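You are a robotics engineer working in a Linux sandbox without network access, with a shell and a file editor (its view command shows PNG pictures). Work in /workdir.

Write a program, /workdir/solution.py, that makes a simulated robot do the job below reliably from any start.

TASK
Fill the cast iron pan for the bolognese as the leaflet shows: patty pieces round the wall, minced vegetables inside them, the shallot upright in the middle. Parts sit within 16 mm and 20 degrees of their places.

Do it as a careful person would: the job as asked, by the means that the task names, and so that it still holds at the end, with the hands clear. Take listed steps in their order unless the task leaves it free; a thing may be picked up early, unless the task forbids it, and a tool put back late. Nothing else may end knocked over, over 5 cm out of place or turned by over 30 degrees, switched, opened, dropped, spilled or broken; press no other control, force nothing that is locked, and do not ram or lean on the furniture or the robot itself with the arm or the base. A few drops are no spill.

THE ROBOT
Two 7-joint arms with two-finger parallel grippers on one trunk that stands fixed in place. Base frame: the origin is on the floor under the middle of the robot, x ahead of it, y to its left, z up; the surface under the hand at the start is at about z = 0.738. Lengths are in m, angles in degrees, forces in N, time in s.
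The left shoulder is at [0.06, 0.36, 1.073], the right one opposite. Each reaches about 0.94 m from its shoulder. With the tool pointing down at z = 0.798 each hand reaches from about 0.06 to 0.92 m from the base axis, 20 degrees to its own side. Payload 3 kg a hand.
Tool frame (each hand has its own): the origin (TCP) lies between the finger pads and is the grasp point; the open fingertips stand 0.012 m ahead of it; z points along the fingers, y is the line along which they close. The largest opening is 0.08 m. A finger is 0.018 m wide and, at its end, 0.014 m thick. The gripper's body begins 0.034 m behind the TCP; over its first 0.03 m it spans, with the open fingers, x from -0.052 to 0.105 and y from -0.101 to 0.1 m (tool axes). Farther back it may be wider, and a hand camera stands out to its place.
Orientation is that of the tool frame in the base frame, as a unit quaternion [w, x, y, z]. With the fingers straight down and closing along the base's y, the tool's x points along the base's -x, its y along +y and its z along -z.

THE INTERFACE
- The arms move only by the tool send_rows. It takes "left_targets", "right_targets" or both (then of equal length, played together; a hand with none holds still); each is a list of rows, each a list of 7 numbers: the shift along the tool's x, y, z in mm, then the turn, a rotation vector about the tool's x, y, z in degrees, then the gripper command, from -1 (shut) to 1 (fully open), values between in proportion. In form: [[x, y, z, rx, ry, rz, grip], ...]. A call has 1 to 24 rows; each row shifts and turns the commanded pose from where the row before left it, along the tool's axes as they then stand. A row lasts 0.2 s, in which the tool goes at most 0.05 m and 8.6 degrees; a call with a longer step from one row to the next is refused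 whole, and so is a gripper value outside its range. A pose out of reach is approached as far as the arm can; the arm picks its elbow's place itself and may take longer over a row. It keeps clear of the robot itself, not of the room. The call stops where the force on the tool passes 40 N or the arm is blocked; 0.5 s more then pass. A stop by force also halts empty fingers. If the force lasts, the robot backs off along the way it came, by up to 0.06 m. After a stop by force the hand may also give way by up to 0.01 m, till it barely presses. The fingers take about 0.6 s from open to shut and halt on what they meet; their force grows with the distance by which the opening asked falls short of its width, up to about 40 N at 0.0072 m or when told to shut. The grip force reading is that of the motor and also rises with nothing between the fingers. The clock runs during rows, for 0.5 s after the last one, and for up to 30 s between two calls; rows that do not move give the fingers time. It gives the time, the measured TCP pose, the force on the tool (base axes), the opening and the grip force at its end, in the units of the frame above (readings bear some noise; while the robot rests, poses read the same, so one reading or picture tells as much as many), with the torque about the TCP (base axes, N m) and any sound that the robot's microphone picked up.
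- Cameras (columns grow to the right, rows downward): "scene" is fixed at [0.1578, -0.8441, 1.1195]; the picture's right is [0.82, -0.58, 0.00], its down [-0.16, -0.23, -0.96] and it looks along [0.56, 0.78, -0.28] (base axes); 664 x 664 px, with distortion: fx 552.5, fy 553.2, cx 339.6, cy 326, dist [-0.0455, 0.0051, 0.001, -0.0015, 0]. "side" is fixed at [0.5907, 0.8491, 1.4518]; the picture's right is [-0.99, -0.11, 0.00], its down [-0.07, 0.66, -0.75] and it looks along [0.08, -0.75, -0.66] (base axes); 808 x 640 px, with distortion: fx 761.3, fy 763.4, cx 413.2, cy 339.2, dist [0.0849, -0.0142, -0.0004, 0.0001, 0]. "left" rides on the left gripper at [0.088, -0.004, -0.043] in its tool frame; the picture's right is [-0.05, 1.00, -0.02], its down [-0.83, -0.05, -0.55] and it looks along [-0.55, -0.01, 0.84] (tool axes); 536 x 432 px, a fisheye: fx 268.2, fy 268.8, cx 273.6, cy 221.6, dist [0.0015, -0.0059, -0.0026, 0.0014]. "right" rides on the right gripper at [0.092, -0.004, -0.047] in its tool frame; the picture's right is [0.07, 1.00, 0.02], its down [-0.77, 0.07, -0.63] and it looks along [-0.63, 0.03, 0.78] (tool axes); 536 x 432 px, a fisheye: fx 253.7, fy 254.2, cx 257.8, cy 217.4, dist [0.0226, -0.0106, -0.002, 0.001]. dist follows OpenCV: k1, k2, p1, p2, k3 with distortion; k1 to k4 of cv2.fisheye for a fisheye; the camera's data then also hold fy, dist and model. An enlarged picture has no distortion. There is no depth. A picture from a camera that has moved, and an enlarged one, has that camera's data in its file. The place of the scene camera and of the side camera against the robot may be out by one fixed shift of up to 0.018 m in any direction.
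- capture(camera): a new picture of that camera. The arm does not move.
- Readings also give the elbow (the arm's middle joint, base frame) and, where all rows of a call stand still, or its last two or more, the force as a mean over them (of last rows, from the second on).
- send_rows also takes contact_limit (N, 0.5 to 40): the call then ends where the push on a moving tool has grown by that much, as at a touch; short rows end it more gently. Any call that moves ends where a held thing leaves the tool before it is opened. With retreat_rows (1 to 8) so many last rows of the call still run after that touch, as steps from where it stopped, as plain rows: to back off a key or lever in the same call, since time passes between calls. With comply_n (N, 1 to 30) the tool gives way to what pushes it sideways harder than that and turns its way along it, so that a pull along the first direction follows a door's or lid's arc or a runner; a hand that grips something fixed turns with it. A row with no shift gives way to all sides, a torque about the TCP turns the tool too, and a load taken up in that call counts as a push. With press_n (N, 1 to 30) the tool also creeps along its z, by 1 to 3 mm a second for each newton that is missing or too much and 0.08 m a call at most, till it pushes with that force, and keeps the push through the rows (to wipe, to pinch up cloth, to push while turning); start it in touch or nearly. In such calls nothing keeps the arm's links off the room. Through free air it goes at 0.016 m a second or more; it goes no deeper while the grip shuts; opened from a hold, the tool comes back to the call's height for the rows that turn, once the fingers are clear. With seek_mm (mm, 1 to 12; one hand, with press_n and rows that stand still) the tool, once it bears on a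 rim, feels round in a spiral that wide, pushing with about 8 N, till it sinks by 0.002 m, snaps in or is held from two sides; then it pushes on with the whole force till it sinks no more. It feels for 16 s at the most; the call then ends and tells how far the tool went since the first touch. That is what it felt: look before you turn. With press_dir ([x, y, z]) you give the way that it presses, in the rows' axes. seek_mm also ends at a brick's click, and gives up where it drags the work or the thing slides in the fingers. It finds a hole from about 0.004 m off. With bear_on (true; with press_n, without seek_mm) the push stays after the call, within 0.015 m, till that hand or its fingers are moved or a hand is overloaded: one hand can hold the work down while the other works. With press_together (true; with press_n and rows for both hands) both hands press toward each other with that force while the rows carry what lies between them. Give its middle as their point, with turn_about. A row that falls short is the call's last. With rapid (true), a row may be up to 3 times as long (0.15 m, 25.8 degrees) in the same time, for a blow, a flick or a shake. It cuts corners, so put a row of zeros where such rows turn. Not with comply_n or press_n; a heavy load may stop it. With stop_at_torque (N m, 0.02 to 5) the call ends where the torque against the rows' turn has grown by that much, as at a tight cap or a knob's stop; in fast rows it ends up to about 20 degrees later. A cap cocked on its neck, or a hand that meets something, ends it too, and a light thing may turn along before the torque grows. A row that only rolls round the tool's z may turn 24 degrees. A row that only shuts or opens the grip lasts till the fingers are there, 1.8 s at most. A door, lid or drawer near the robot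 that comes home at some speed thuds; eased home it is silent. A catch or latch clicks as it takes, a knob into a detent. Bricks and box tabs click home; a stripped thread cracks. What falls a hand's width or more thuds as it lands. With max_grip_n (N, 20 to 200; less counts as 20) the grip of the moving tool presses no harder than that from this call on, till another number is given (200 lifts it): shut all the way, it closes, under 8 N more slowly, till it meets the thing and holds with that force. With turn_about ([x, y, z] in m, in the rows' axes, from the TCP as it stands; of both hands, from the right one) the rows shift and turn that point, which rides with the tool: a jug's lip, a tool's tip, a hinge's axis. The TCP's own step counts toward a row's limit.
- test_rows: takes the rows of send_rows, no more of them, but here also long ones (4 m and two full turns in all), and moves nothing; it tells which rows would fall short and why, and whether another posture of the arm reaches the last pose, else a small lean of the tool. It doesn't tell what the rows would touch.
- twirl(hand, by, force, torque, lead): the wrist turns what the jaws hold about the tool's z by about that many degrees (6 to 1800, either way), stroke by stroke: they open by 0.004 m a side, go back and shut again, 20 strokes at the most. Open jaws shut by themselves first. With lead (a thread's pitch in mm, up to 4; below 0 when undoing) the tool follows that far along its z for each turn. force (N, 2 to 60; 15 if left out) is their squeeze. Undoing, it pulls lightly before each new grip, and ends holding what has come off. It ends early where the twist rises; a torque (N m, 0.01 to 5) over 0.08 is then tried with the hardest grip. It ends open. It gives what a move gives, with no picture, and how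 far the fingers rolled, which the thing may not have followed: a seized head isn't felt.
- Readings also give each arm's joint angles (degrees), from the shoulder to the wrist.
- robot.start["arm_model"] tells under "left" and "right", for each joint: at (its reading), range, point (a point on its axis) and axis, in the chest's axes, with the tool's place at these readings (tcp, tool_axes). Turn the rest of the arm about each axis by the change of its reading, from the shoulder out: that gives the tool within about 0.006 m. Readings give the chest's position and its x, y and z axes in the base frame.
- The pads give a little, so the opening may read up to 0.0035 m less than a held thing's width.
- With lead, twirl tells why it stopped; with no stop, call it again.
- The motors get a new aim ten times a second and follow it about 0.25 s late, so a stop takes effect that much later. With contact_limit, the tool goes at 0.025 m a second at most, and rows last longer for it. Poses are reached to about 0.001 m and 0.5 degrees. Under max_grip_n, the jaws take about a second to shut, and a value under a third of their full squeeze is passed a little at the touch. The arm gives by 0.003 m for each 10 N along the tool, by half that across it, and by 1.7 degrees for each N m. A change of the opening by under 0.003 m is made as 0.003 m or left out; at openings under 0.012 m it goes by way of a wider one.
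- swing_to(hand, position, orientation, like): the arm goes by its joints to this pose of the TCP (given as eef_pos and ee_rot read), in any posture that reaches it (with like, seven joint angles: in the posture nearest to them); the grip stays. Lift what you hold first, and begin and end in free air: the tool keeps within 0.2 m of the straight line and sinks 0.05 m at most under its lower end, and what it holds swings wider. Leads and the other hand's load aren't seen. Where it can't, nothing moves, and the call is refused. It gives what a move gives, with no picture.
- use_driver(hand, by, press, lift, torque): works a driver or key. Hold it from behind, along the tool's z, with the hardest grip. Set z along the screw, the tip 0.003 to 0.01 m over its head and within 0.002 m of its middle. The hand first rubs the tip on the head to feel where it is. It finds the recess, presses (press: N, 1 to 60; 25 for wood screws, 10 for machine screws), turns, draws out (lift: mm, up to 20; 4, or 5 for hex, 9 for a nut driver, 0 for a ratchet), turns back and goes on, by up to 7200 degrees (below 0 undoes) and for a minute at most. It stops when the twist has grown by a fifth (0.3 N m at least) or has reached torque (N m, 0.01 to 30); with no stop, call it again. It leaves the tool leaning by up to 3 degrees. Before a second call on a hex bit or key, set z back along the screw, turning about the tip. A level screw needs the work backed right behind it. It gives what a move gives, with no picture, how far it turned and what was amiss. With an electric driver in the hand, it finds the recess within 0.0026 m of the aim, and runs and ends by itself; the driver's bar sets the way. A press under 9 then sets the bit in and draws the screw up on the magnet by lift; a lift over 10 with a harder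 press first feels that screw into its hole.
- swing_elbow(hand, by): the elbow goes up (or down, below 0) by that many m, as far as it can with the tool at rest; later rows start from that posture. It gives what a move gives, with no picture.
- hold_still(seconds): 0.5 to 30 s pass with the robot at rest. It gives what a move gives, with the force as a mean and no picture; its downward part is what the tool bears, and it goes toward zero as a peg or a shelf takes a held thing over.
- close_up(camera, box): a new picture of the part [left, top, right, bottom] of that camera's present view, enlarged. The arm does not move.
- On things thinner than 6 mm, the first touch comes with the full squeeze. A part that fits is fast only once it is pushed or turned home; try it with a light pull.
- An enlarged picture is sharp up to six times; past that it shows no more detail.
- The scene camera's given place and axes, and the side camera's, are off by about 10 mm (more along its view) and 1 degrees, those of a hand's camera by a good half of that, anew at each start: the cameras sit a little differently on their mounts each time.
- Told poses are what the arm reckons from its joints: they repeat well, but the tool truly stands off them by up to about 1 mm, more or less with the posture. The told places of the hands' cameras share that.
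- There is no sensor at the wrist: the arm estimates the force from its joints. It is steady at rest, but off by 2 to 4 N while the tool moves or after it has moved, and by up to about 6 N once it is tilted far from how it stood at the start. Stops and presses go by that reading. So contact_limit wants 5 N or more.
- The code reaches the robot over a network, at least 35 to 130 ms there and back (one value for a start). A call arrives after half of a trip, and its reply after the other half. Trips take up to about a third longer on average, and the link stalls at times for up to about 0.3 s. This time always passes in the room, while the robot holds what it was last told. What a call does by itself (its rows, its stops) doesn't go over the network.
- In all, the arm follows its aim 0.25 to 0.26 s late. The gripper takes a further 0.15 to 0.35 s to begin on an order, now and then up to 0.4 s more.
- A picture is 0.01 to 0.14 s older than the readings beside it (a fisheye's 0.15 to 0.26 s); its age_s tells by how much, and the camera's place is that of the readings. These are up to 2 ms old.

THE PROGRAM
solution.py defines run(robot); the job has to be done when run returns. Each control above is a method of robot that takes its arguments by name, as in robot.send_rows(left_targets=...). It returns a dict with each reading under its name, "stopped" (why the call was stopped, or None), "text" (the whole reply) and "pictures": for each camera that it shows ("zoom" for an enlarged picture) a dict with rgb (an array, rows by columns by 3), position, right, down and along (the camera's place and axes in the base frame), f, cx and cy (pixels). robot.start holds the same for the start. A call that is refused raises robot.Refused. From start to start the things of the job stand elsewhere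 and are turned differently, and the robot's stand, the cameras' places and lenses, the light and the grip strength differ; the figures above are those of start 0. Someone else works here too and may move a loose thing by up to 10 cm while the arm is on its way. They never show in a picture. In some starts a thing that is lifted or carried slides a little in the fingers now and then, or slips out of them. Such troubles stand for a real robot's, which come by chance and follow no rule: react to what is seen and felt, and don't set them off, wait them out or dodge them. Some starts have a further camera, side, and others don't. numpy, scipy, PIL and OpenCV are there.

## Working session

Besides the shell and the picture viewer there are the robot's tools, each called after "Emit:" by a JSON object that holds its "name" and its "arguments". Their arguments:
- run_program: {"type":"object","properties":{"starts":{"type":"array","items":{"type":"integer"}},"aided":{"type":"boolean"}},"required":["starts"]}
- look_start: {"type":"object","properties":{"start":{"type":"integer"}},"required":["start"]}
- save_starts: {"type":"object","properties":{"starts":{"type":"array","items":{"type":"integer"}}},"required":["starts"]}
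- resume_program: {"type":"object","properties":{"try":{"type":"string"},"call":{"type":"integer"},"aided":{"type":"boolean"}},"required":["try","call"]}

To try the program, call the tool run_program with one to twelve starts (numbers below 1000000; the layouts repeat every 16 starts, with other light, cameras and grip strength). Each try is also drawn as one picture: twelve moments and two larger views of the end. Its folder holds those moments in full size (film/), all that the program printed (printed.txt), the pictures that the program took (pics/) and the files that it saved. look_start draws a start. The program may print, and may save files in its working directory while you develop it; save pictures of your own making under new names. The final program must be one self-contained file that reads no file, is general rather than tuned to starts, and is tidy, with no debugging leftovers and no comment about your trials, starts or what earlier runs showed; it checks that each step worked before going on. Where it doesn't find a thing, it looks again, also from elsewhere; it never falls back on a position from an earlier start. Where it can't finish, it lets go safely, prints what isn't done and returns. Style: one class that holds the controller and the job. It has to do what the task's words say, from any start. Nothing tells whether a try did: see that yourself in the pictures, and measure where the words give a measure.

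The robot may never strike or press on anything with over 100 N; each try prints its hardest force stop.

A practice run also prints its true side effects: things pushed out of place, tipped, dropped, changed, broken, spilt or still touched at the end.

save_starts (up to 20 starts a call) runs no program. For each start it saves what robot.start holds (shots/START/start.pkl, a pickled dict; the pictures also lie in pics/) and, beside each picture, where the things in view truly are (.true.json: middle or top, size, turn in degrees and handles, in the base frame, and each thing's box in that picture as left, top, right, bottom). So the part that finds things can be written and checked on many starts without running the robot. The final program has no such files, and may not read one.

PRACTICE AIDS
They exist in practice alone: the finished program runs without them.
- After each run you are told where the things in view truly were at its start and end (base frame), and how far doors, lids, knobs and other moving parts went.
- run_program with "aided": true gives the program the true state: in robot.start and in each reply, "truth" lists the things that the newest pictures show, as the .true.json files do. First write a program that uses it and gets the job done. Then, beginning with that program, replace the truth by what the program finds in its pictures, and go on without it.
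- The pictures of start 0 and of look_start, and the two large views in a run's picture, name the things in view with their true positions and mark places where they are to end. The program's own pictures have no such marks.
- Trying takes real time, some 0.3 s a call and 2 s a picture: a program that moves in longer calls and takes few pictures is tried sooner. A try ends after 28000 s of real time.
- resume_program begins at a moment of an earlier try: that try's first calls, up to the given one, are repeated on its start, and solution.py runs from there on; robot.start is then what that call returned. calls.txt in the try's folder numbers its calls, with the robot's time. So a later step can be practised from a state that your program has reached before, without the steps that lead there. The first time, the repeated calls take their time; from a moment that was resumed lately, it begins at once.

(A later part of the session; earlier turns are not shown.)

View /workdir/tmp/a.png

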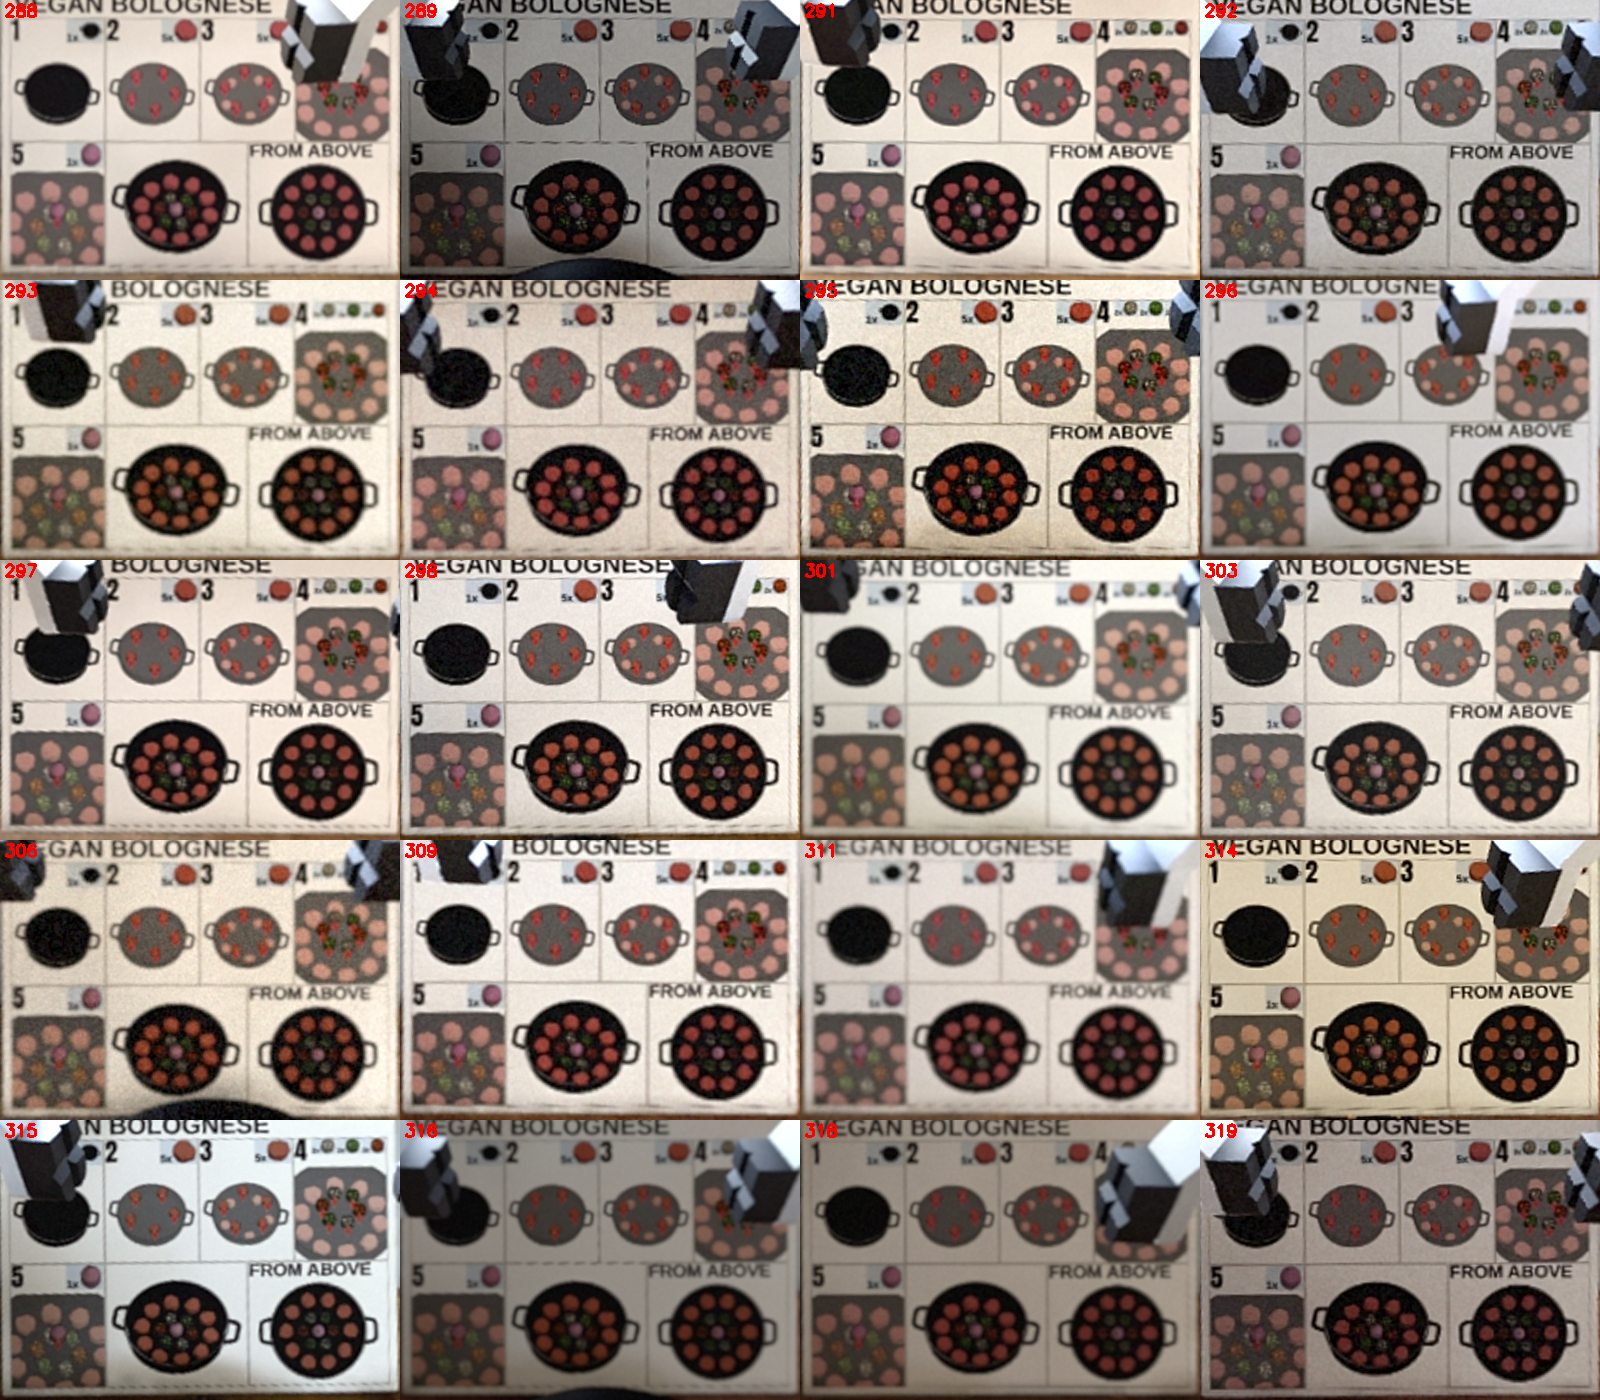

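Emit:
{"name": "run_program", "arguments": {"starts": [4000,4001,4002,4003,4004,4006,4009,4010,4011,4012,4014,4016]}}

```text
start 4000: the program ran to its end; ended at 1098 s after 718 calls; force stops 0; side effects: none; picture: runs/028_start4000/film.png
truly, at the start (base frame, m): cast iron pan middle [0.706, 0.001, 0.768], turned -88.0 degrees; patty piece middle [0.675, -0.286, 0.76], turned 136.0 degrees; patty piece middle [0.632, 0.412, 0.755], turned -105.0 degrees; patty piece middle [0.55, -0.252, 0.76], turned -131.0 degrees; patty piece middle [0.641, 0.331, 0.76], turned 45.0 degrees; patty piece middle [0.822, -0.355, 0.76], turned 150.0 degrees; patty piece middle [0.624, 0.263, 0.76], turned -9.0 degrees; patty piece middle [0.783, -0.475, 0.75], turned -161.0 degrees; patty piece middle [0.739, 0.45, 0.76], turned 69.0 degrees; patty piece middle [0.681, -0.412, 0.76], turned -92.0 degrees; patty piece middle [0.731, 0.291, 0.76], turned -134.0 degrees; minced carrot portion middle [0.684, -0.233, 0.759], turned -32.0 degrees; minced celery portion middle [0.915, 0.314, 0.759], turned -111.0 degrees; minced onion portion middle [0.607, -0.419, 0.759], turned -66.0 degrees; minced carrot portion middle [0.923, 0.416, 0.754], turned 1.0 degrees; minced celery portion middle [0.838, 0.167, 0.753], turned 89.0 degrees
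truly, at the end (base frame, m): cast iron pan middle [0.706, 0.001, 0.768], turned -88.0 degrees; patty piece middle [0.709, -0.103, 0.755], turned 146.0 degrees; patty piece middle [0.645, 0.081, 0.755], turned -144.0 degrees; patty piece middle [0.771, -0.083, 0.755], turned -93.0 degrees; patty piece middle [0.708, 0.102, 0.755], turned 22.0 degrees; patty piece middle [0.805, -0.031, 0.755], turned -180.0 degrees; patty piece middle [0.768, 0.079, 0.755], turned -69.0 degrees; patty piece middle [0.65, -0.086, 0.755], turned -160.0 degrees; patty piece middle [0.808, 0.03, 0.755], turned 20.0 degrees; patty piece middle [0.607, -0.034, 0.755], turned -61.0 degrees; patty piece middle [0.607, 0.031, 0.755], turned -164.0 degrees; minced carrot portion middle [0.709, -0.049, 0.754], turned -24.0 degrees; minced celery portion middle [0.666, 0.021, 0.754], turned 9.0 degrees; minced onion portion middle [0.668, -0.025, 0.754], turned -26.0 degrees; minced carrot portion middle [0.706, 0.042, 0.754], turned 32.0 degrees; minced celery portion middle [0.748, -0.025, 0.754], turned 42.0 degrees
Trying again: the patty is no longer where it was seen
The pan is filled.

start 4001: the program ran to its end; ended at 1077 s after 680 calls; force stops 0; side effects: none; picture: runs/028_start4001/film.png
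truly, at the start (base frame, m): cast iron pan middle [0.658, -0.194, 0.777], turned -94.0 degrees; patty piece middle [0.525, -0.611, 0.768], turned 64.0 degrees; patty piece middle [0.565, 0.025, 0.768], turned -136.0 degrees; patty piece middle [0.64, -0.555, 0.768], turned 100.0 degrees; patty piece middle [0.527, 0.109, 0.768], turned -143.0 degrees; patty piece middle [0.672, -0.646, 0.768], turned 25.0 degrees; patty piece middle [0.648, 0.088, 0.768], turned -171.0 degrees; patty piece middle [0.777, -0.621, 0.768], turned 51.0 degrees; patty piece middle [0.642, 0.161, 0.768], turned -108.0 degrees; patty piece middle [0.639, -0.444, 0.768], turned -126.0 degrees; patty piece middle [0.628, 0.239, 0.768], turned 72.0 degrees; minced carrot portion middle [0.821, -0.487, 0.767], turned -32.0 degrees; minced celery portion middle [0.727, 0.067, 0.767], turned 15.0 degrees; minced onion portion middle [0.808, -0.546, 0.767], turned -22.0 degrees; minced carrot portion middle [0.746, -0.542, 0.767], turned 46.0 degrees; minced celery portion middle [0.861, 0.128, 0.757], turned -175.0 degrees
truly, at the end (base frame, m): cast iron pan middle [0.658, -0.194, 0.777], turned -94.0 degrees; patty piece middle [0.723, -0.113, 0.763], turned -5.0 degrees; patty piece middle [0.667, -0.087, 0.763], turned -136.0 degrees; patty piece middle [0.716, -0.287, 0.763], turned 121.0 degrees; patty piece middle [0.559, -0.156, 0.763], turned -163.0 degrees; patty piece middle [0.754, -0.236, 0.763], turned 76.0 degrees; patty piece middle [0.59, -0.275, 0.763], turned 128.0 degrees; patty piece middle [0.65, -0.3, 0.763], turned 61.0 degrees; patty piece middle [0.602, -0.104, 0.763], turned -128.0 degrees; patty piece middle [0.759, -0.169, 0.763], turned -145.0 degrees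; patty piece middle [0.557, -0.217, 0.763], turned 32.0 degrees; minced carrot portion middle [0.661, -0.147, 0.762], turned 28.0 degrees; minced celery portion middle [0.697, -0.222, 0.762], turned -35.0 degrees; minced onion portion middle [0.7, -0.174, 0.762], turned 7.0 degrees; minced carrot portion middle [0.656, -0.242, 0.762], turned 66.0 degrees; minced celery portion middle [0.619, -0.168, 0.762], turned -175.0 degrees
The pan is filled.

start 4002: the program ran to its end; ended at 1090 s after 723 calls; force stops 0; side effects: none; picture: runs/028_start4002/film.png
truly, at the start (base frame, m): cast iron pan middle [0.642, -0.071, 0.762], turned -97.0 degrees; patty piece middle [0.563, -0.398, 0.753], turned 102.0 degrees; patty piece middle [0.555, 0.332, 0.753], turned 130.0 degrees; patty piece middle [0.657, -0.368, 0.753], turned -13.0 degrees; patty piece middle [0.495, 0.253, 0.753], turned -152.0 degrees; patty piece middle [0.495, -0.397, 0.753], turned 127.0 degrees; patty piece middle [0.49, 0.305, 0.753], turned 52.0 degrees; patty piece middle [0.712, -0.516, 0.753], turned 31.0 degrees; patty piece middle [0.629, 0.147, 0.753], turned -44.0 degrees; patty piece middle [0.715, -0.471, 0.753], turned 92.0 degrees; patty piece middle [0.544, 0.231, 0.753], turned 117.0 degrees; minced carrot portion middle [0.719, -0.405, 0.752], turned -18.0 degrees; minced celery portion middle [0.565, -0.492, 0.752], turned 58.0 degrees; minced onion portion middle [0.761, 0.342, 0.752], turned 65.0 degrees; minced carrot portion middle [0.612, -0.431, 0.752], turned -17.0 degrees; minced celery portion middle [0.699, 0.352, 0.752], turned -9.0 degrees
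truly, at the end (base frame, m): cast iron pan middle [0.642, -0.071, 0.762], turned -97.0 degrees; patty piece middle [0.571, -0.146, 0.749], turned 132.0 degrees; patty piece middle [0.712, 0.006, 0.749], turned 110.0 degrees; patty piece middle [0.69, -0.163, 0.749], turned 17.0 degrees; patty piece middle [0.537, -0.091, 0.749], turned -152.0 degrees; patty piece middle [0.74, -0.053, 0.749], turned -52.0 degrees; patty piece middle [0.591, 0.019, 0.749], turned 43.0 degrees; patty piece middle [0.734, -0.118, 0.749], turned 69.0 degrees; patty piece middle [0.546, -0.027, 0.749], turned -124.0 degrees; patty piece middle [0.63, -0.171, 0.749], turned 112.0 degrees; patty piece middle [0.653, 0.033, 0.749], turned 77.0 degrees; minced carrot portion middle [0.646, -0.027, 0.748], turned 12.0 degrees; minced celery portion middle [0.678, -0.101, 0.748], turned 128.0 degrees; minced onion portion middle [0.683, -0.053, 0.748], turned 25.0 degrees; minced carrot portion middle [0.635, -0.118, 0.748], turned 22.0 degrees; minced celery portion middle [0.605, -0.043, 0.748], turned -39.0 degrees
The pan is filled.

start 4003: the program ran to its end; ended at 1131 s after 733 calls; force stops 0; side effects: none; picture: runs/028_start4003/film.png
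truly, at the start (base frame, m): cast iron pan middle [0.739, -0.146, 0.761], turned -72.0 degrees; patty piece middle [0.632, -0.492, 0.754], turned 66.0 degrees; patty piece middle [0.524, 0.265, 0.754], turned 94.0 degrees; patty piece middle [0.711, -0.587, 0.754], turned -117.0 degrees; patty piece middle [0.556, 0.127, 0.754], turned 108.0 degrees; patty piece middle [0.905, -0.491, 0.754], turned 128.0 degrees; patty piece middle [0.55, 0.022, 0.749], turned -157.0 degrees; patty piece middle [0.718, -0.501, 0.754], turned -160.0 degrees; patty piece middle [0.668, 0.27, 0.754], turned -86.0 degrees; patty piece middle [0.637, -0.446, 0.754], turned -113.0 degrees; patty piece middle [0.664, 0.089, 0.754], turned -55.0 degrees; minced carrot portion middle [0.786, 0.214, 0.753], turned 33.0 degrees; minced celery portion middle [0.844, -0.461, 0.753], turned 28.0 degrees; minced onion portion middle [0.738, -0.35, 0.748], turned -93.0 degrees; minced carrot portion middle [0.718, 0.271, 0.753], turned -180.0 degrees; minced celery portion middle [0.793, -0.539, 0.753], turned 21.0 degrees
truly, at the end (base frame, m): cast iron pan middle [0.739, -0.146, 0.761], turned -72.0 degrees; patty piece middle [0.661, -0.207, 0.749], turned 86.0 degrees; patty piece middle [0.821, -0.204, 0.749], turned 54.0 degrees; patty piece middle [0.766, -0.055, 0.749], turned -77.0 degrees; patty piece middle [0.642, -0.15, 0.749], turned 88.0 degrees; patty piece middle [0.815, -0.088, 0.749], turned 177.0 degrees; patty piece middle [0.709, -0.242, 0.749], turned -165.0 degrees; patty piece middle [0.77, -0.239, 0.749], turned -139.0 degrees; patty piece middle [0.657, -0.09, 0.749], turned -115.0 degrees; patty piece middle [0.838, -0.142, 0.749], turned -13.0 degrees;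 patty piece middle [0.707, -0.058, 0.749], turned -55.0 degrees; minced carrot portion middle [0.723, -0.105, 0.748], turned -17.0 degrees; minced celery portion middle [0.694, -0.141, 0.748], turned 78.0 degrees; minced onion portion middle [0.709, -0.182, 0.748], turned 58.0 degrees; minced carrot portion middle [0.753, -0.19, 0.748], turned 154.0 degrees; minced celery portion middle [0.781, -0.155, 0.748], turned 51.0 degrees
The pan is filled.

start 4004: the program ran to its end; ended at 1083 s after 673 calls; force stops 0; side effects: none; picture: runs/028_start4004/film.png
truly, at the start (base frame, m): cast iron pan middle [0.684, 0.041, 0.773], turned -81.0 degrees; patty piece middle [0.561, -0.186, 0.767], turned 86.0 degrees; patty piece middle [0.606, 0.418, 0.767], turned 78.0 degrees; patty piece middle [0.608, -0.412, 0.767], turned 63.0 degrees; patty piece middle [0.588, 0.373, 0.767], turned -98.0 degrees; patty piece middle [0.887, -0.255, 0.756], turned -60.0 degrees; patty piece middle [0.639, 0.264, 0.767], turned 22.0 degrees; patty piece middle [0.66, -0.408, 0.767], turned -82.0 degrees; patty piece middle [0.673, 0.379, 0.767], turned -81.0 degrees; patty piece middle [0.787, -0.308, 0.767], turned 176.0 degrees; patty piece middle [0.661, 0.456, 0.767], turned 3.0 degrees; minced carrot portion middle [0.76, -0.375, 0.766], turned -129.0 degrees; minced celery portion middle [0.788, -0.243, 0.766], turned 105.0 degrees; minced onion portion middle [0.8, 0.286, 0.766], turned 96.0 degrees; minced carrot portion middle [0.839, 0.523, 0.766], turned -97.0 degrees; minced celery portion middle [0.781, -0.173, 0.766], turned 41.0 degrees
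truly, at the end (base frame, m): cast iron pan middle [0.684, 0.041, 0.773], turned -81.0 degrees; patty piece middle [0.749, -0.027, 0.761], turned 156.0 degrees; patty piece middle [0.731, 0.125, 0.761], turned 88.0 degrees; patty piece middle [0.6, 0.0, 0.761], turned 104.0 degrees; patty piece middle [0.77, 0.081, 0.761], turned 144.0 degrees; patty piece middle [0.64, -0.044, 0.761], turned 168.0 degrees; patty piece middle [0.592, 0.054, 0.761], turned 2.0 degrees; patty piece middle [0.777, 0.023, 0.761], turned 38.0 degrees; patty piece middle [0.67, 0.134, 0.761], turned -101.0 degrees; patty piece middle [0.697, -0.053, 0.761], turned -164.0 degrees; patty piece middle [0.62, 0.108, 0.761], turned -27.0 degrees; minced carrot portion middle [0.688, -0.003, 0.76], turned -101.0 degrees; minced celery portion middle [0.647, 0.056, 0.76], turned 136.0 degrees; minced onion portion middle [0.651, 0.014, 0.76], turned 75.0 degrees; minced carrot portion middle [0.677, 0.079, 0.76], turned -88.0 degrees; minced celery portion middle [0.723, 0.024, 0.76], turned 61.0 degrees
The pan is filled.

start 4006: the program ran to its end; ended at 1092 s after 694 calls; force stops 0; side effects: none; picture: runs/028_start4006/film.png
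truly, at the start (base frame, m): cast iron pan middle [0.687, -0.111, 0.772], turned -77.0 degrees; patty piece middle [0.599, -0.327, 0.763], turned 64.0 degrees; patty piece middle [0.698, 0.135, 0.763], turned 95.0 degrees; patty piece middle [0.65, -0.365, 0.763], turned -151.0 degrees; patty piece middle [0.654, 0.278, 0.763], turned 42.0 degrees; patty piece middle [0.638, -0.424, 0.763], turned 40.0 degrees; patty piece middle [0.597, 0.179, 0.763], turned 131.0 degrees; patty piece middle [0.79, -0.557, 0.763], turned 83.0 degrees; patty piece middle [0.739, 0.306, 0.763], turned 163.0 degrees; patty piece middle [0.696, -0.424, 0.763], turned -84.0 degrees; patty piece middle [0.765, 0.163, 0.763], turned 80.0 degrees; minced carrot portion middle [0.813, -0.469, 0.762], turned -166.0 degrees; minced celery portion middle [0.672, -0.543, 0.762], turned -46.0 degrees; minced onion portion middle [0.628, -0.545, 0.762], turned 56.0 degrees; minced carrot portion middle [0.924, 0.185, 0.752], turned -17.0 degrees; minced celery portion middle [0.816, 0.325, 0.762], turned 54.0 degrees
truly, at the end (base frame, m): cast iron pan middle [0.687, -0.111, 0.772], turned -77.0 degrees; patty piece middle [0.785, -0.117, 0.759], turned -166.0 degrees; patty piece middle [0.582, -0.101, 0.759], turned 65.0 degrees; patty piece middle [0.709, -0.214, 0.759], turned -151.0 degrees; patty piece middle [0.606, -0.043, 0.759], turned 12.0 degrees; patty piece middle [0.596, -0.165, 0.759], turned 90.0 degrees; patty piece middle [0.663, -0.006, 0.759], turned 122.0 degrees; patty piece middle [0.643, -0.207, 0.759], turned 114.0 degrees; patty piece middle [0.729, -0.013, 0.759], turned 143.0 degrees; patty piece middle [0.767, -0.182, 0.759], turned -65.0 degrees; patty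 piece middle [0.783, -0.056, 0.759], turned 61.0 degrees; minced carrot portion middle [0.696, -0.156, 0.758], turned -136.0 degrees; minced celery portion middle [0.732, -0.123, 0.758], turned -6.0 degrees; minced onion portion middle [0.649, -0.143, 0.758], turned 85.0 degrees; minced carrot portion middle [0.676, -0.065, 0.758], turned 73.0 degrees; minced celery portion middle [0.64, -0.096, 0.758], turned 13.0 degrees
The pan is filled.

start 4009: the program ran to its end; ended at 1206 s after 804 calls; force stops 0; side effects: none; picture: runs/028_start4009/film.png
truly, at the start (base frame, m): cast iron pan middle [0.724, -0.046, 0.771], turned -81.0 degrees; patty piece middle [0.67, -0.263, 0.764], turned -126.0 degrees; patty piece middle [0.669, 0.296, 0.764], turned 53.0 degrees; patty piece middle [0.848, -0.383, 0.764], turned 163.0 degrees; patty piece middle [0.551, 0.259, 0.764], turned 93.0 degrees; patty piece middle [0.662, -0.471, 0.764], turned 155.0 degrees; patty piece middle [0.662, 0.155, 0.764], turned 111.0 degrees; patty piece middle [0.778, -0.281, 0.764], turned 142.0 degrees; patty piece middle [0.559, 0.141, 0.764], turned 114.0 degrees; patty piece middle [0.673, -0.376, 0.764], turned -35.0 degrees; patty piece middle [0.635, 0.395, 0.764], turned 159.0 degrees; minced carrot portion middle [0.759, -0.483, 0.763], turned 93.0 degrees; minced celery portion middle [0.919, -0.257, 0.763], turned -79.0 degrees; minced onion portion middle [0.854, -0.455, 0.763], turned 8.0 degrees; minced carrot portion middle [0.751, 0.455, 0.753], turned -5.0 degrees; minced celery portion middle [0.794, 0.175, 0.763], turned 142.0 degrees
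truly, at the end (base frame, m): cast iron pan middle [0.724, -0.046, 0.771], turned -81.0 degrees; patty piece middle [0.676, -0.136, 0.759], turned -116.0 degrees; patty piece middle [0.77, 0.044, 0.759], turned 33.0 degrees; patty piece middle [0.82, -0.063, 0.759], turned -167.0 degrees; patty piece middle [0.627, -0.028, 0.759], turned 63.0 degrees; patty piece middle [0.634, -0.092, 0.759], turned -165.0 degrees; patty piece middle [0.811, -0.002, 0.759], turned -129.0 degrees; patty piece middle [0.738, -0.143, 0.759], turned 152.0 degrees; patty piece middle [0.707, 0.059, 0.759], turned 114.0 degrees; patty piece middle [0.795, -0.118, 0.759], turned -15.0 degrees; patty piece middle [0.651, 0.025, 0.759], turned 120.0 degrees; minced carrot portion middle [0.73, -0.09, 0.758], turned 123.0 degrees; minced celery portion middle [0.764, -0.064, 0.758], turned -89.0 degrees; minced onion portion middle [0.689, -0.074, 0.758], turned -62.0 degrees; minced carrot portion middle [0.716, -0.002, 0.758], turned -34.0 degrees; minced celery portion middle [0.682, -0.03, 0.758], turned 112.0 degrees
Trying again: the fingers did not get down beside the patty
The pan is filled.

start 4010: the program ran to its end; ended at 1198 s after 750 calls; force stops 0; side effects: none; picture: runs/028_start4010/film.png
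truly, at the start (base frame, m): cast iron pan middle [0.684, -0.076, 0.772], turned -89.0 degrees; patty piece middle [0.685, -0.378, 0.764], turned 12.0 degrees; patty piece middle [0.62, 0.344, 0.764], turned 147.0 degrees; patty piece middle [0.469, -0.41, 0.764], turned -129.0 degrees; patty piece middle [0.713, 0.144, 0.764], turned -58.0 degrees; patty piece middle [0.623, -0.3, 0.764], turned -48.0 degrees; patty piece middle [0.616, 0.134, 0.764], turned 122.0 degrees; patty piece middle [0.553, -0.492, 0.764], turned -107.0 degrees; patty piece middle [0.588, 0.165, 0.764], turned 117.0 degrees; patty piece middle [0.529, -0.311, 0.764], turned 56.0 degrees; patty piece middle [0.687, 0.357, 0.764], turned -94.0 degrees; minced carrot portion middle [0.854, 0.145, 0.763], turned -35.0 degrees; minced celery portion middle [0.737, -0.456, 0.763], turned -61.0 degrees; minced onion portion middle [0.756, 0.246, 0.763], turned -10.0 degrees; minced carrot portion middle [0.687, -0.467, 0.763], turned -34.0 degrees; minced celery portion middle [0.864, 0.317, 0.763], turned 1.0 degrees
truly, at the end (base frame, m): cast iron pan middle [0.684, -0.076, 0.772], turned -89.0 degrees; patty piece middle [0.782, -0.105, 0.76], turned 32.0 degrees; patty piece middle [0.74, 0.004, 0.76], turned 76.0 degrees; patty piece middle [0.594, -0.111, 0.76], turned -87.0 degrees; patty piece middle [0.779, -0.044, 0.76], turned 42.0 degrees; patty piece middle [0.688, -0.177, 0.76], turned -17.0 degrees; patty piece middle [0.681, 0.022, 0.76], turned 113.0 degrees; patty piece middle [0.63, -0.159, 0.76], turned -67.0 degrees; patty piece middle [0.624, -0.001, 0.76], turned 107.0 degrees; patty piece middle [0.746, -0.155, 0.76], turned 96.0 degrees; patty piece middle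 [0.589, -0.051, 0.76], turned -134.0 degrees; minced carrot portion middle [0.684, -0.034, 0.759], turned 45.0 degrees; minced celery portion middle [0.722, -0.098, 0.759], turned -40.0 degrees; minced onion portion middle [0.724, -0.056, 0.759], turned -33.0 degrees; minced carrot portion middle [0.687, -0.125, 0.759], turned -6.0 degrees; minced celery portion middle [0.646, -0.056, 0.759], turned 91.0 degrees
The pan is filled.

start 4011: the program ran to its end; ended at 1142 s after 726 calls; force stops 0; side effects: none; picture: runs/028_start4011/film.png
truly, at the start (base frame, m): cast iron pan middle [0.704, -0.046, 0.763], turned -71.0 degrees; patty piece middle [0.766, -0.484, 0.755], turned 138.0 degrees; patty piece middle [0.561, 0.408, 0.755], turned 169.0 degrees; patty piece middle [0.613, -0.373, 0.755], turned 142.0 degrees; patty piece middle [0.56, 0.296, 0.755], turned 169.0 degrees; patty piece middle [0.655, -0.447, 0.755], turned 144.0 degrees; patty piece middle [0.6, 0.174, 0.755], turned 6.0 degrees; patty piece middle [0.838, -0.46, 0.755], turned 154.0 degrees; patty piece middle [0.529, 0.178, 0.755], turned -136.0 degrees; patty piece middle [0.708, -0.301, 0.755], turned -164.0 degrees; patty piece middle [0.68, 0.394, 0.755], turned -14.0 degrees; minced carrot portion middle [0.871, -0.349, 0.754], turned -58.0 degrees; minced celery portion middle [0.854, -0.277, 0.754], turned 164.0 degrees; minced onion portion middle [0.758, 0.385, 0.754], turned -108.0 degrees; minced carrot portion middle [0.711, 0.163, 0.754], turned 179.0 degrees; minced celery portion middle [0.889, -0.436, 0.754], turned -117.0 degrees
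truly, at the end (base frame, m): cast iron pan middle [0.704, -0.046, 0.763], turned -71.0 degrees; patty piece middle [0.804, -0.046, 0.751], turned -152.0 degrees; patty piece middle [0.784, 0.014, 0.751], turned 109.0 degrees; patty piece middle [0.628, -0.11, 0.751], turned 163.0 degrees; patty piece middle [0.62, 0.009, 0.751], turned 138.0 degrees; patty piece middle [0.785, -0.102, 0.751], turned 163.0 degrees; patty piece middle [0.604, -0.051, 0.751], turned -14.0 degrees; patty piece middle [0.737, -0.143, 0.751], turned 114.0 degrees; patty piece middle [0.669, 0.048, 0.751], turned -145.0 degrees; patty piece middle [0.676, -0.144, 0.751], turned -144.0 degrees; patty piece middle [0.731, 0.047, 0.751], turned -34.0 degrees; minced carrot portion middle [0.719, -0.092, 0.75], turned -137.0 degrees; minced celery portion middle [0.659, -0.04, 0.75], turned 34.0 degrees; minced onion portion middle [0.675, -0.083, 0.75], turned -149.0 degrees; minced carrot portion middle [0.687, -0.006, 0.75], turned 179.0 degrees; minced celery portion middle [0.749, -0.056, 0.75], turned -117.0 degrees
The pan is filled.

start 4012: the program ran to its end; ended at 1163 s after 731 calls; force stops 0; side effects: none; picture: runs/028_start4012/film.png
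truly, at the start (base frame, m): cast iron pan middle [0.691, -0.165, 0.777], turned -86.0 degrees; patty piece middle [0.553, -0.395, 0.763], turned 98.0 degrees; patty piece middle [0.615, 0.248, 0.768], turned 82.0 degrees; patty piece middle [0.577, -0.517, 0.768], turned -65.0 degrees; patty piece middle [0.636, 0.056, 0.768], turned -42.0 degrees; patty piece middle [0.713, -0.544, 0.768], turned 122.0 degrees; patty piece middle [0.553, 0.08, 0.768], turned -108.0 degrees; patty piece middle [0.733, -0.381, 0.768], turned 83.0 degrees; patty piece middle [0.677, 0.208, 0.768], turned -29.0 degrees; patty piece middle [0.864, -0.452, 0.768], turned -165.0 degrees; patty piece middle [0.571, 0.156, 0.768], turned 40.0 degrees; minced carrot portion middle [0.843, 0.172, 0.766], turned 178.0 degrees; minced celery portion middle [0.782, 0.064, 0.766], turned 167.0 degrees; minced onion portion middle [0.768, -0.539, 0.766], turned 0.0 degrees; minced carrot portion middle [0.818, -0.474, 0.766], turned 17.0 degrees; minced celery portion middle [0.761, -0.605, 0.766], turned 176.0 degrees
truly, at the end (base frame, m): cast iron pan middle [0.691, -0.165, 0.777], turned -86.0 degrees; patty piece middle [0.638, -0.252, 0.764], turned 57.0 degrees; patty piece middle [0.686, -0.059, 0.764], turned 63.0 degrees; patty piece middle [0.747, -0.079, 0.764], turned -95.0 degrees; patty piece middle [0.589, -0.137, 0.764], turned -43.0 degrees; patty piece middle [0.76, -0.246, 0.764], turned -178.0 degrees; patty piece middle [0.789, -0.127, 0.764], turned -131.0 degrees; patty piece middle [0.701, -0.266, 0.764], turned 92.0 degrees; patty piece middle [0.626, -0.085, 0.764], turned -58.0 degrees; patty piece middle [0.792, -0.192, 0.764], turned -154.0 degrees; patty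 piece middle [0.598, -0.2, 0.764], turned 60.0 degrees; minced carrot portion middle [0.688, -0.118, 0.763], turned -114.0 degrees; minced celery portion middle [0.65, -0.144, 0.763], turned 107.0 degrees; minced onion portion middle [0.655, -0.19, 0.763], turned 29.0 degrees; minced carrot portion middle [0.696, -0.21, 0.763], turned 46.0 degrees; minced celery portion middle [0.735, -0.187, 0.763], turned -156.0 degrees
The pan is filled.

start 4014: the program ran to its end; ended at 1127 s after 724 calls; force stops 0; side effects: none; picture: runs/028_start4014/film.png
truly, at the start (base frame, m): cast iron pan middle [0.723, -0.09, 0.776], turned -96.0 degrees; patty piece middle [0.906, -0.355, 0.768], turned -31.0 degrees; patty piece middle [0.642, 0.338, 0.768], turned 68.0 degrees; patty piece middle [0.674, -0.418, 0.768], turned 109.0 degrees; patty piece middle [0.591, 0.25, 0.768], turned 108.0 degrees; patty piece middle [0.749, -0.517, 0.768], turned -14.0 degrees; patty piece middle [0.588, 0.161, 0.768], turned -139.0 degrees; patty piece middle [0.634, -0.373, 0.768], turned -67.0 degrees; patty piece middle [0.682, 0.129, 0.768], turned 165.0 degrees; patty piece middle [0.718, -0.317, 0.768], turned 22.0 degrees; patty piece middle [0.651, 0.198, 0.768], turned -112.0 degrees; minced carrot portion middle [0.745, 0.259, 0.767], turned -51.0 degrees; minced celery portion middle [0.816, 0.286, 0.767], turned -45.0 degrees; minced onion portion middle [0.663, -0.542, 0.767], turned 24.0 degrees; minced carrot portion middle [0.692, -0.502, 0.767], turned 12.0 degrees; minced celery portion middle [0.759, 0.394, 0.758], turned -72.0 degrees
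truly, at the end (base frame, m): cast iron pan middle [0.723, -0.09, 0.776], turned -96.0 degrees; patty piece middle [0.656, -0.165, 0.763], turned -16.0 degrees; patty piece middle [0.629, -0.11, 0.763], turned 29.0 degrees; patty piece middle [0.713, -0.188, 0.763], turned 119.0 degrees; patty piece middle [0.674, -0.005, 0.763], turned 87.0 degrees; patty piece middle [0.79, -0.017, 0.763], turned -4.0 degrees; patty piece middle [0.733, 0.008, 0.763], turned -151.0 degrees; patty piece middle [0.814, -0.132, 0.763], turned 33.0 degrees; patty piece middle [0.82, -0.07, 0.763], turned -176.0 degrees; patty piece middle [0.773, -0.177, 0.763], turned 33.0 degrees; patty piece middle [0.632, -0.049, 0.763], turned -132.0 degrees; minced carrot portion middle [0.727, -0.045, 0.763], turned -71.0 degrees; minced celery portion middle [0.688, -0.064, 0.763], turned -74.0 degrees; minced onion portion middle [0.682, -0.109, 0.763], turned 64.0 degrees; minced carrot portion middle [0.719, -0.134, 0.763], turned 43.0 degrees; minced celery portion middle [0.759, -0.116, 0.763], turned -43.0 degrees
The pan is filled.

start 4016: the program ran to its end; ended at 1104 s after 701 calls; force stops 0; side effects: none; picture: runs/028_start4016/film.png
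truly, at the start (base frame, m): cast iron pan middle [0.706, 0.001, 0.768], turned -88.0 degrees; patty piece middle [0.676, -0.286, 0.76], turned 136.0 degrees; patty piece middle [0.632, 0.413, 0.755], turned -105.0 degrees; patty piece middle [0.55, -0.251, 0.76], turned -131.0 degrees; patty piece middle [0.641, 0.331, 0.76], turned 45.0 degrees; patty piece middle [0.822, -0.355, 0.76], turned 151.0 degrees; patty piece middle [0.624, 0.263, 0.76], turned -9.0 degrees; patty piece middle [0.783, -0.475, 0.75], turned -161.0 degrees; patty piece middle [0.739, 0.45, 0.76], turned 69.0 degrees; patty piece middle [0.682, -0.412, 0.76], turned -92.0 degrees; patty piece middle [0.731, 0.291, 0.76], turned -134.0 degrees; minced carrot portion middle [0.684, -0.232, 0.759], turned -32.0 degrees; minced celery portion middle [0.915, 0.314, 0.759], turned -111.0 degrees; minced onion portion middle [0.607, -0.419, 0.759], turned -65.0 degrees; minced carrot portion middle [0.923, 0.416, 0.754], turned 1.0 degrees; minced celery portion middle [0.838, 0.167, 0.753], turned 89.0 degrees
truly, at the end (base frame, m): cast iron pan middle [0.706, 0.001, 0.768], turned -88.0 degrees; patty piece middle [0.604, -0.036, 0.755], turned -123.0 degrees; patty piece middle [0.603, 0.029, 0.755], turned -135.0 degrees; patty piece middle [0.77, -0.084, 0.755], turned -61.0 degrees; patty piece middle [0.805, 0.036, 0.755], turned -5.0 degrees; patty piece middle [0.705, -0.102, 0.755], turned 131.0 degrees; patty piece middle [0.7, 0.104, 0.755], turned -18.0 degrees; patty piece middle [0.649, -0.086, 0.755], turned 170.0 degrees; patty piece middle [0.641, 0.082, 0.755], turned 68.0 degrees; patty piece middle [0.804, -0.031, 0.755], turned -52.0 degrees; patty piece middle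 [0.764, 0.086, 0.755], turned -144.0 degrees; minced carrot portion middle [0.705, -0.048, 0.754], turned -22.0 degrees; minced celery portion middle [0.665, 0.02, 0.754], turned 9.0 degrees; minced onion portion middle [0.664, -0.025, 0.754], turned -75.0 degrees; minced carrot portion middle [0.704, 0.048, 0.754], turned 65.0 degrees; minced celery portion middle [0.746, -0.023, 0.754], turned -15.0 degrees
The pan is filled.
```

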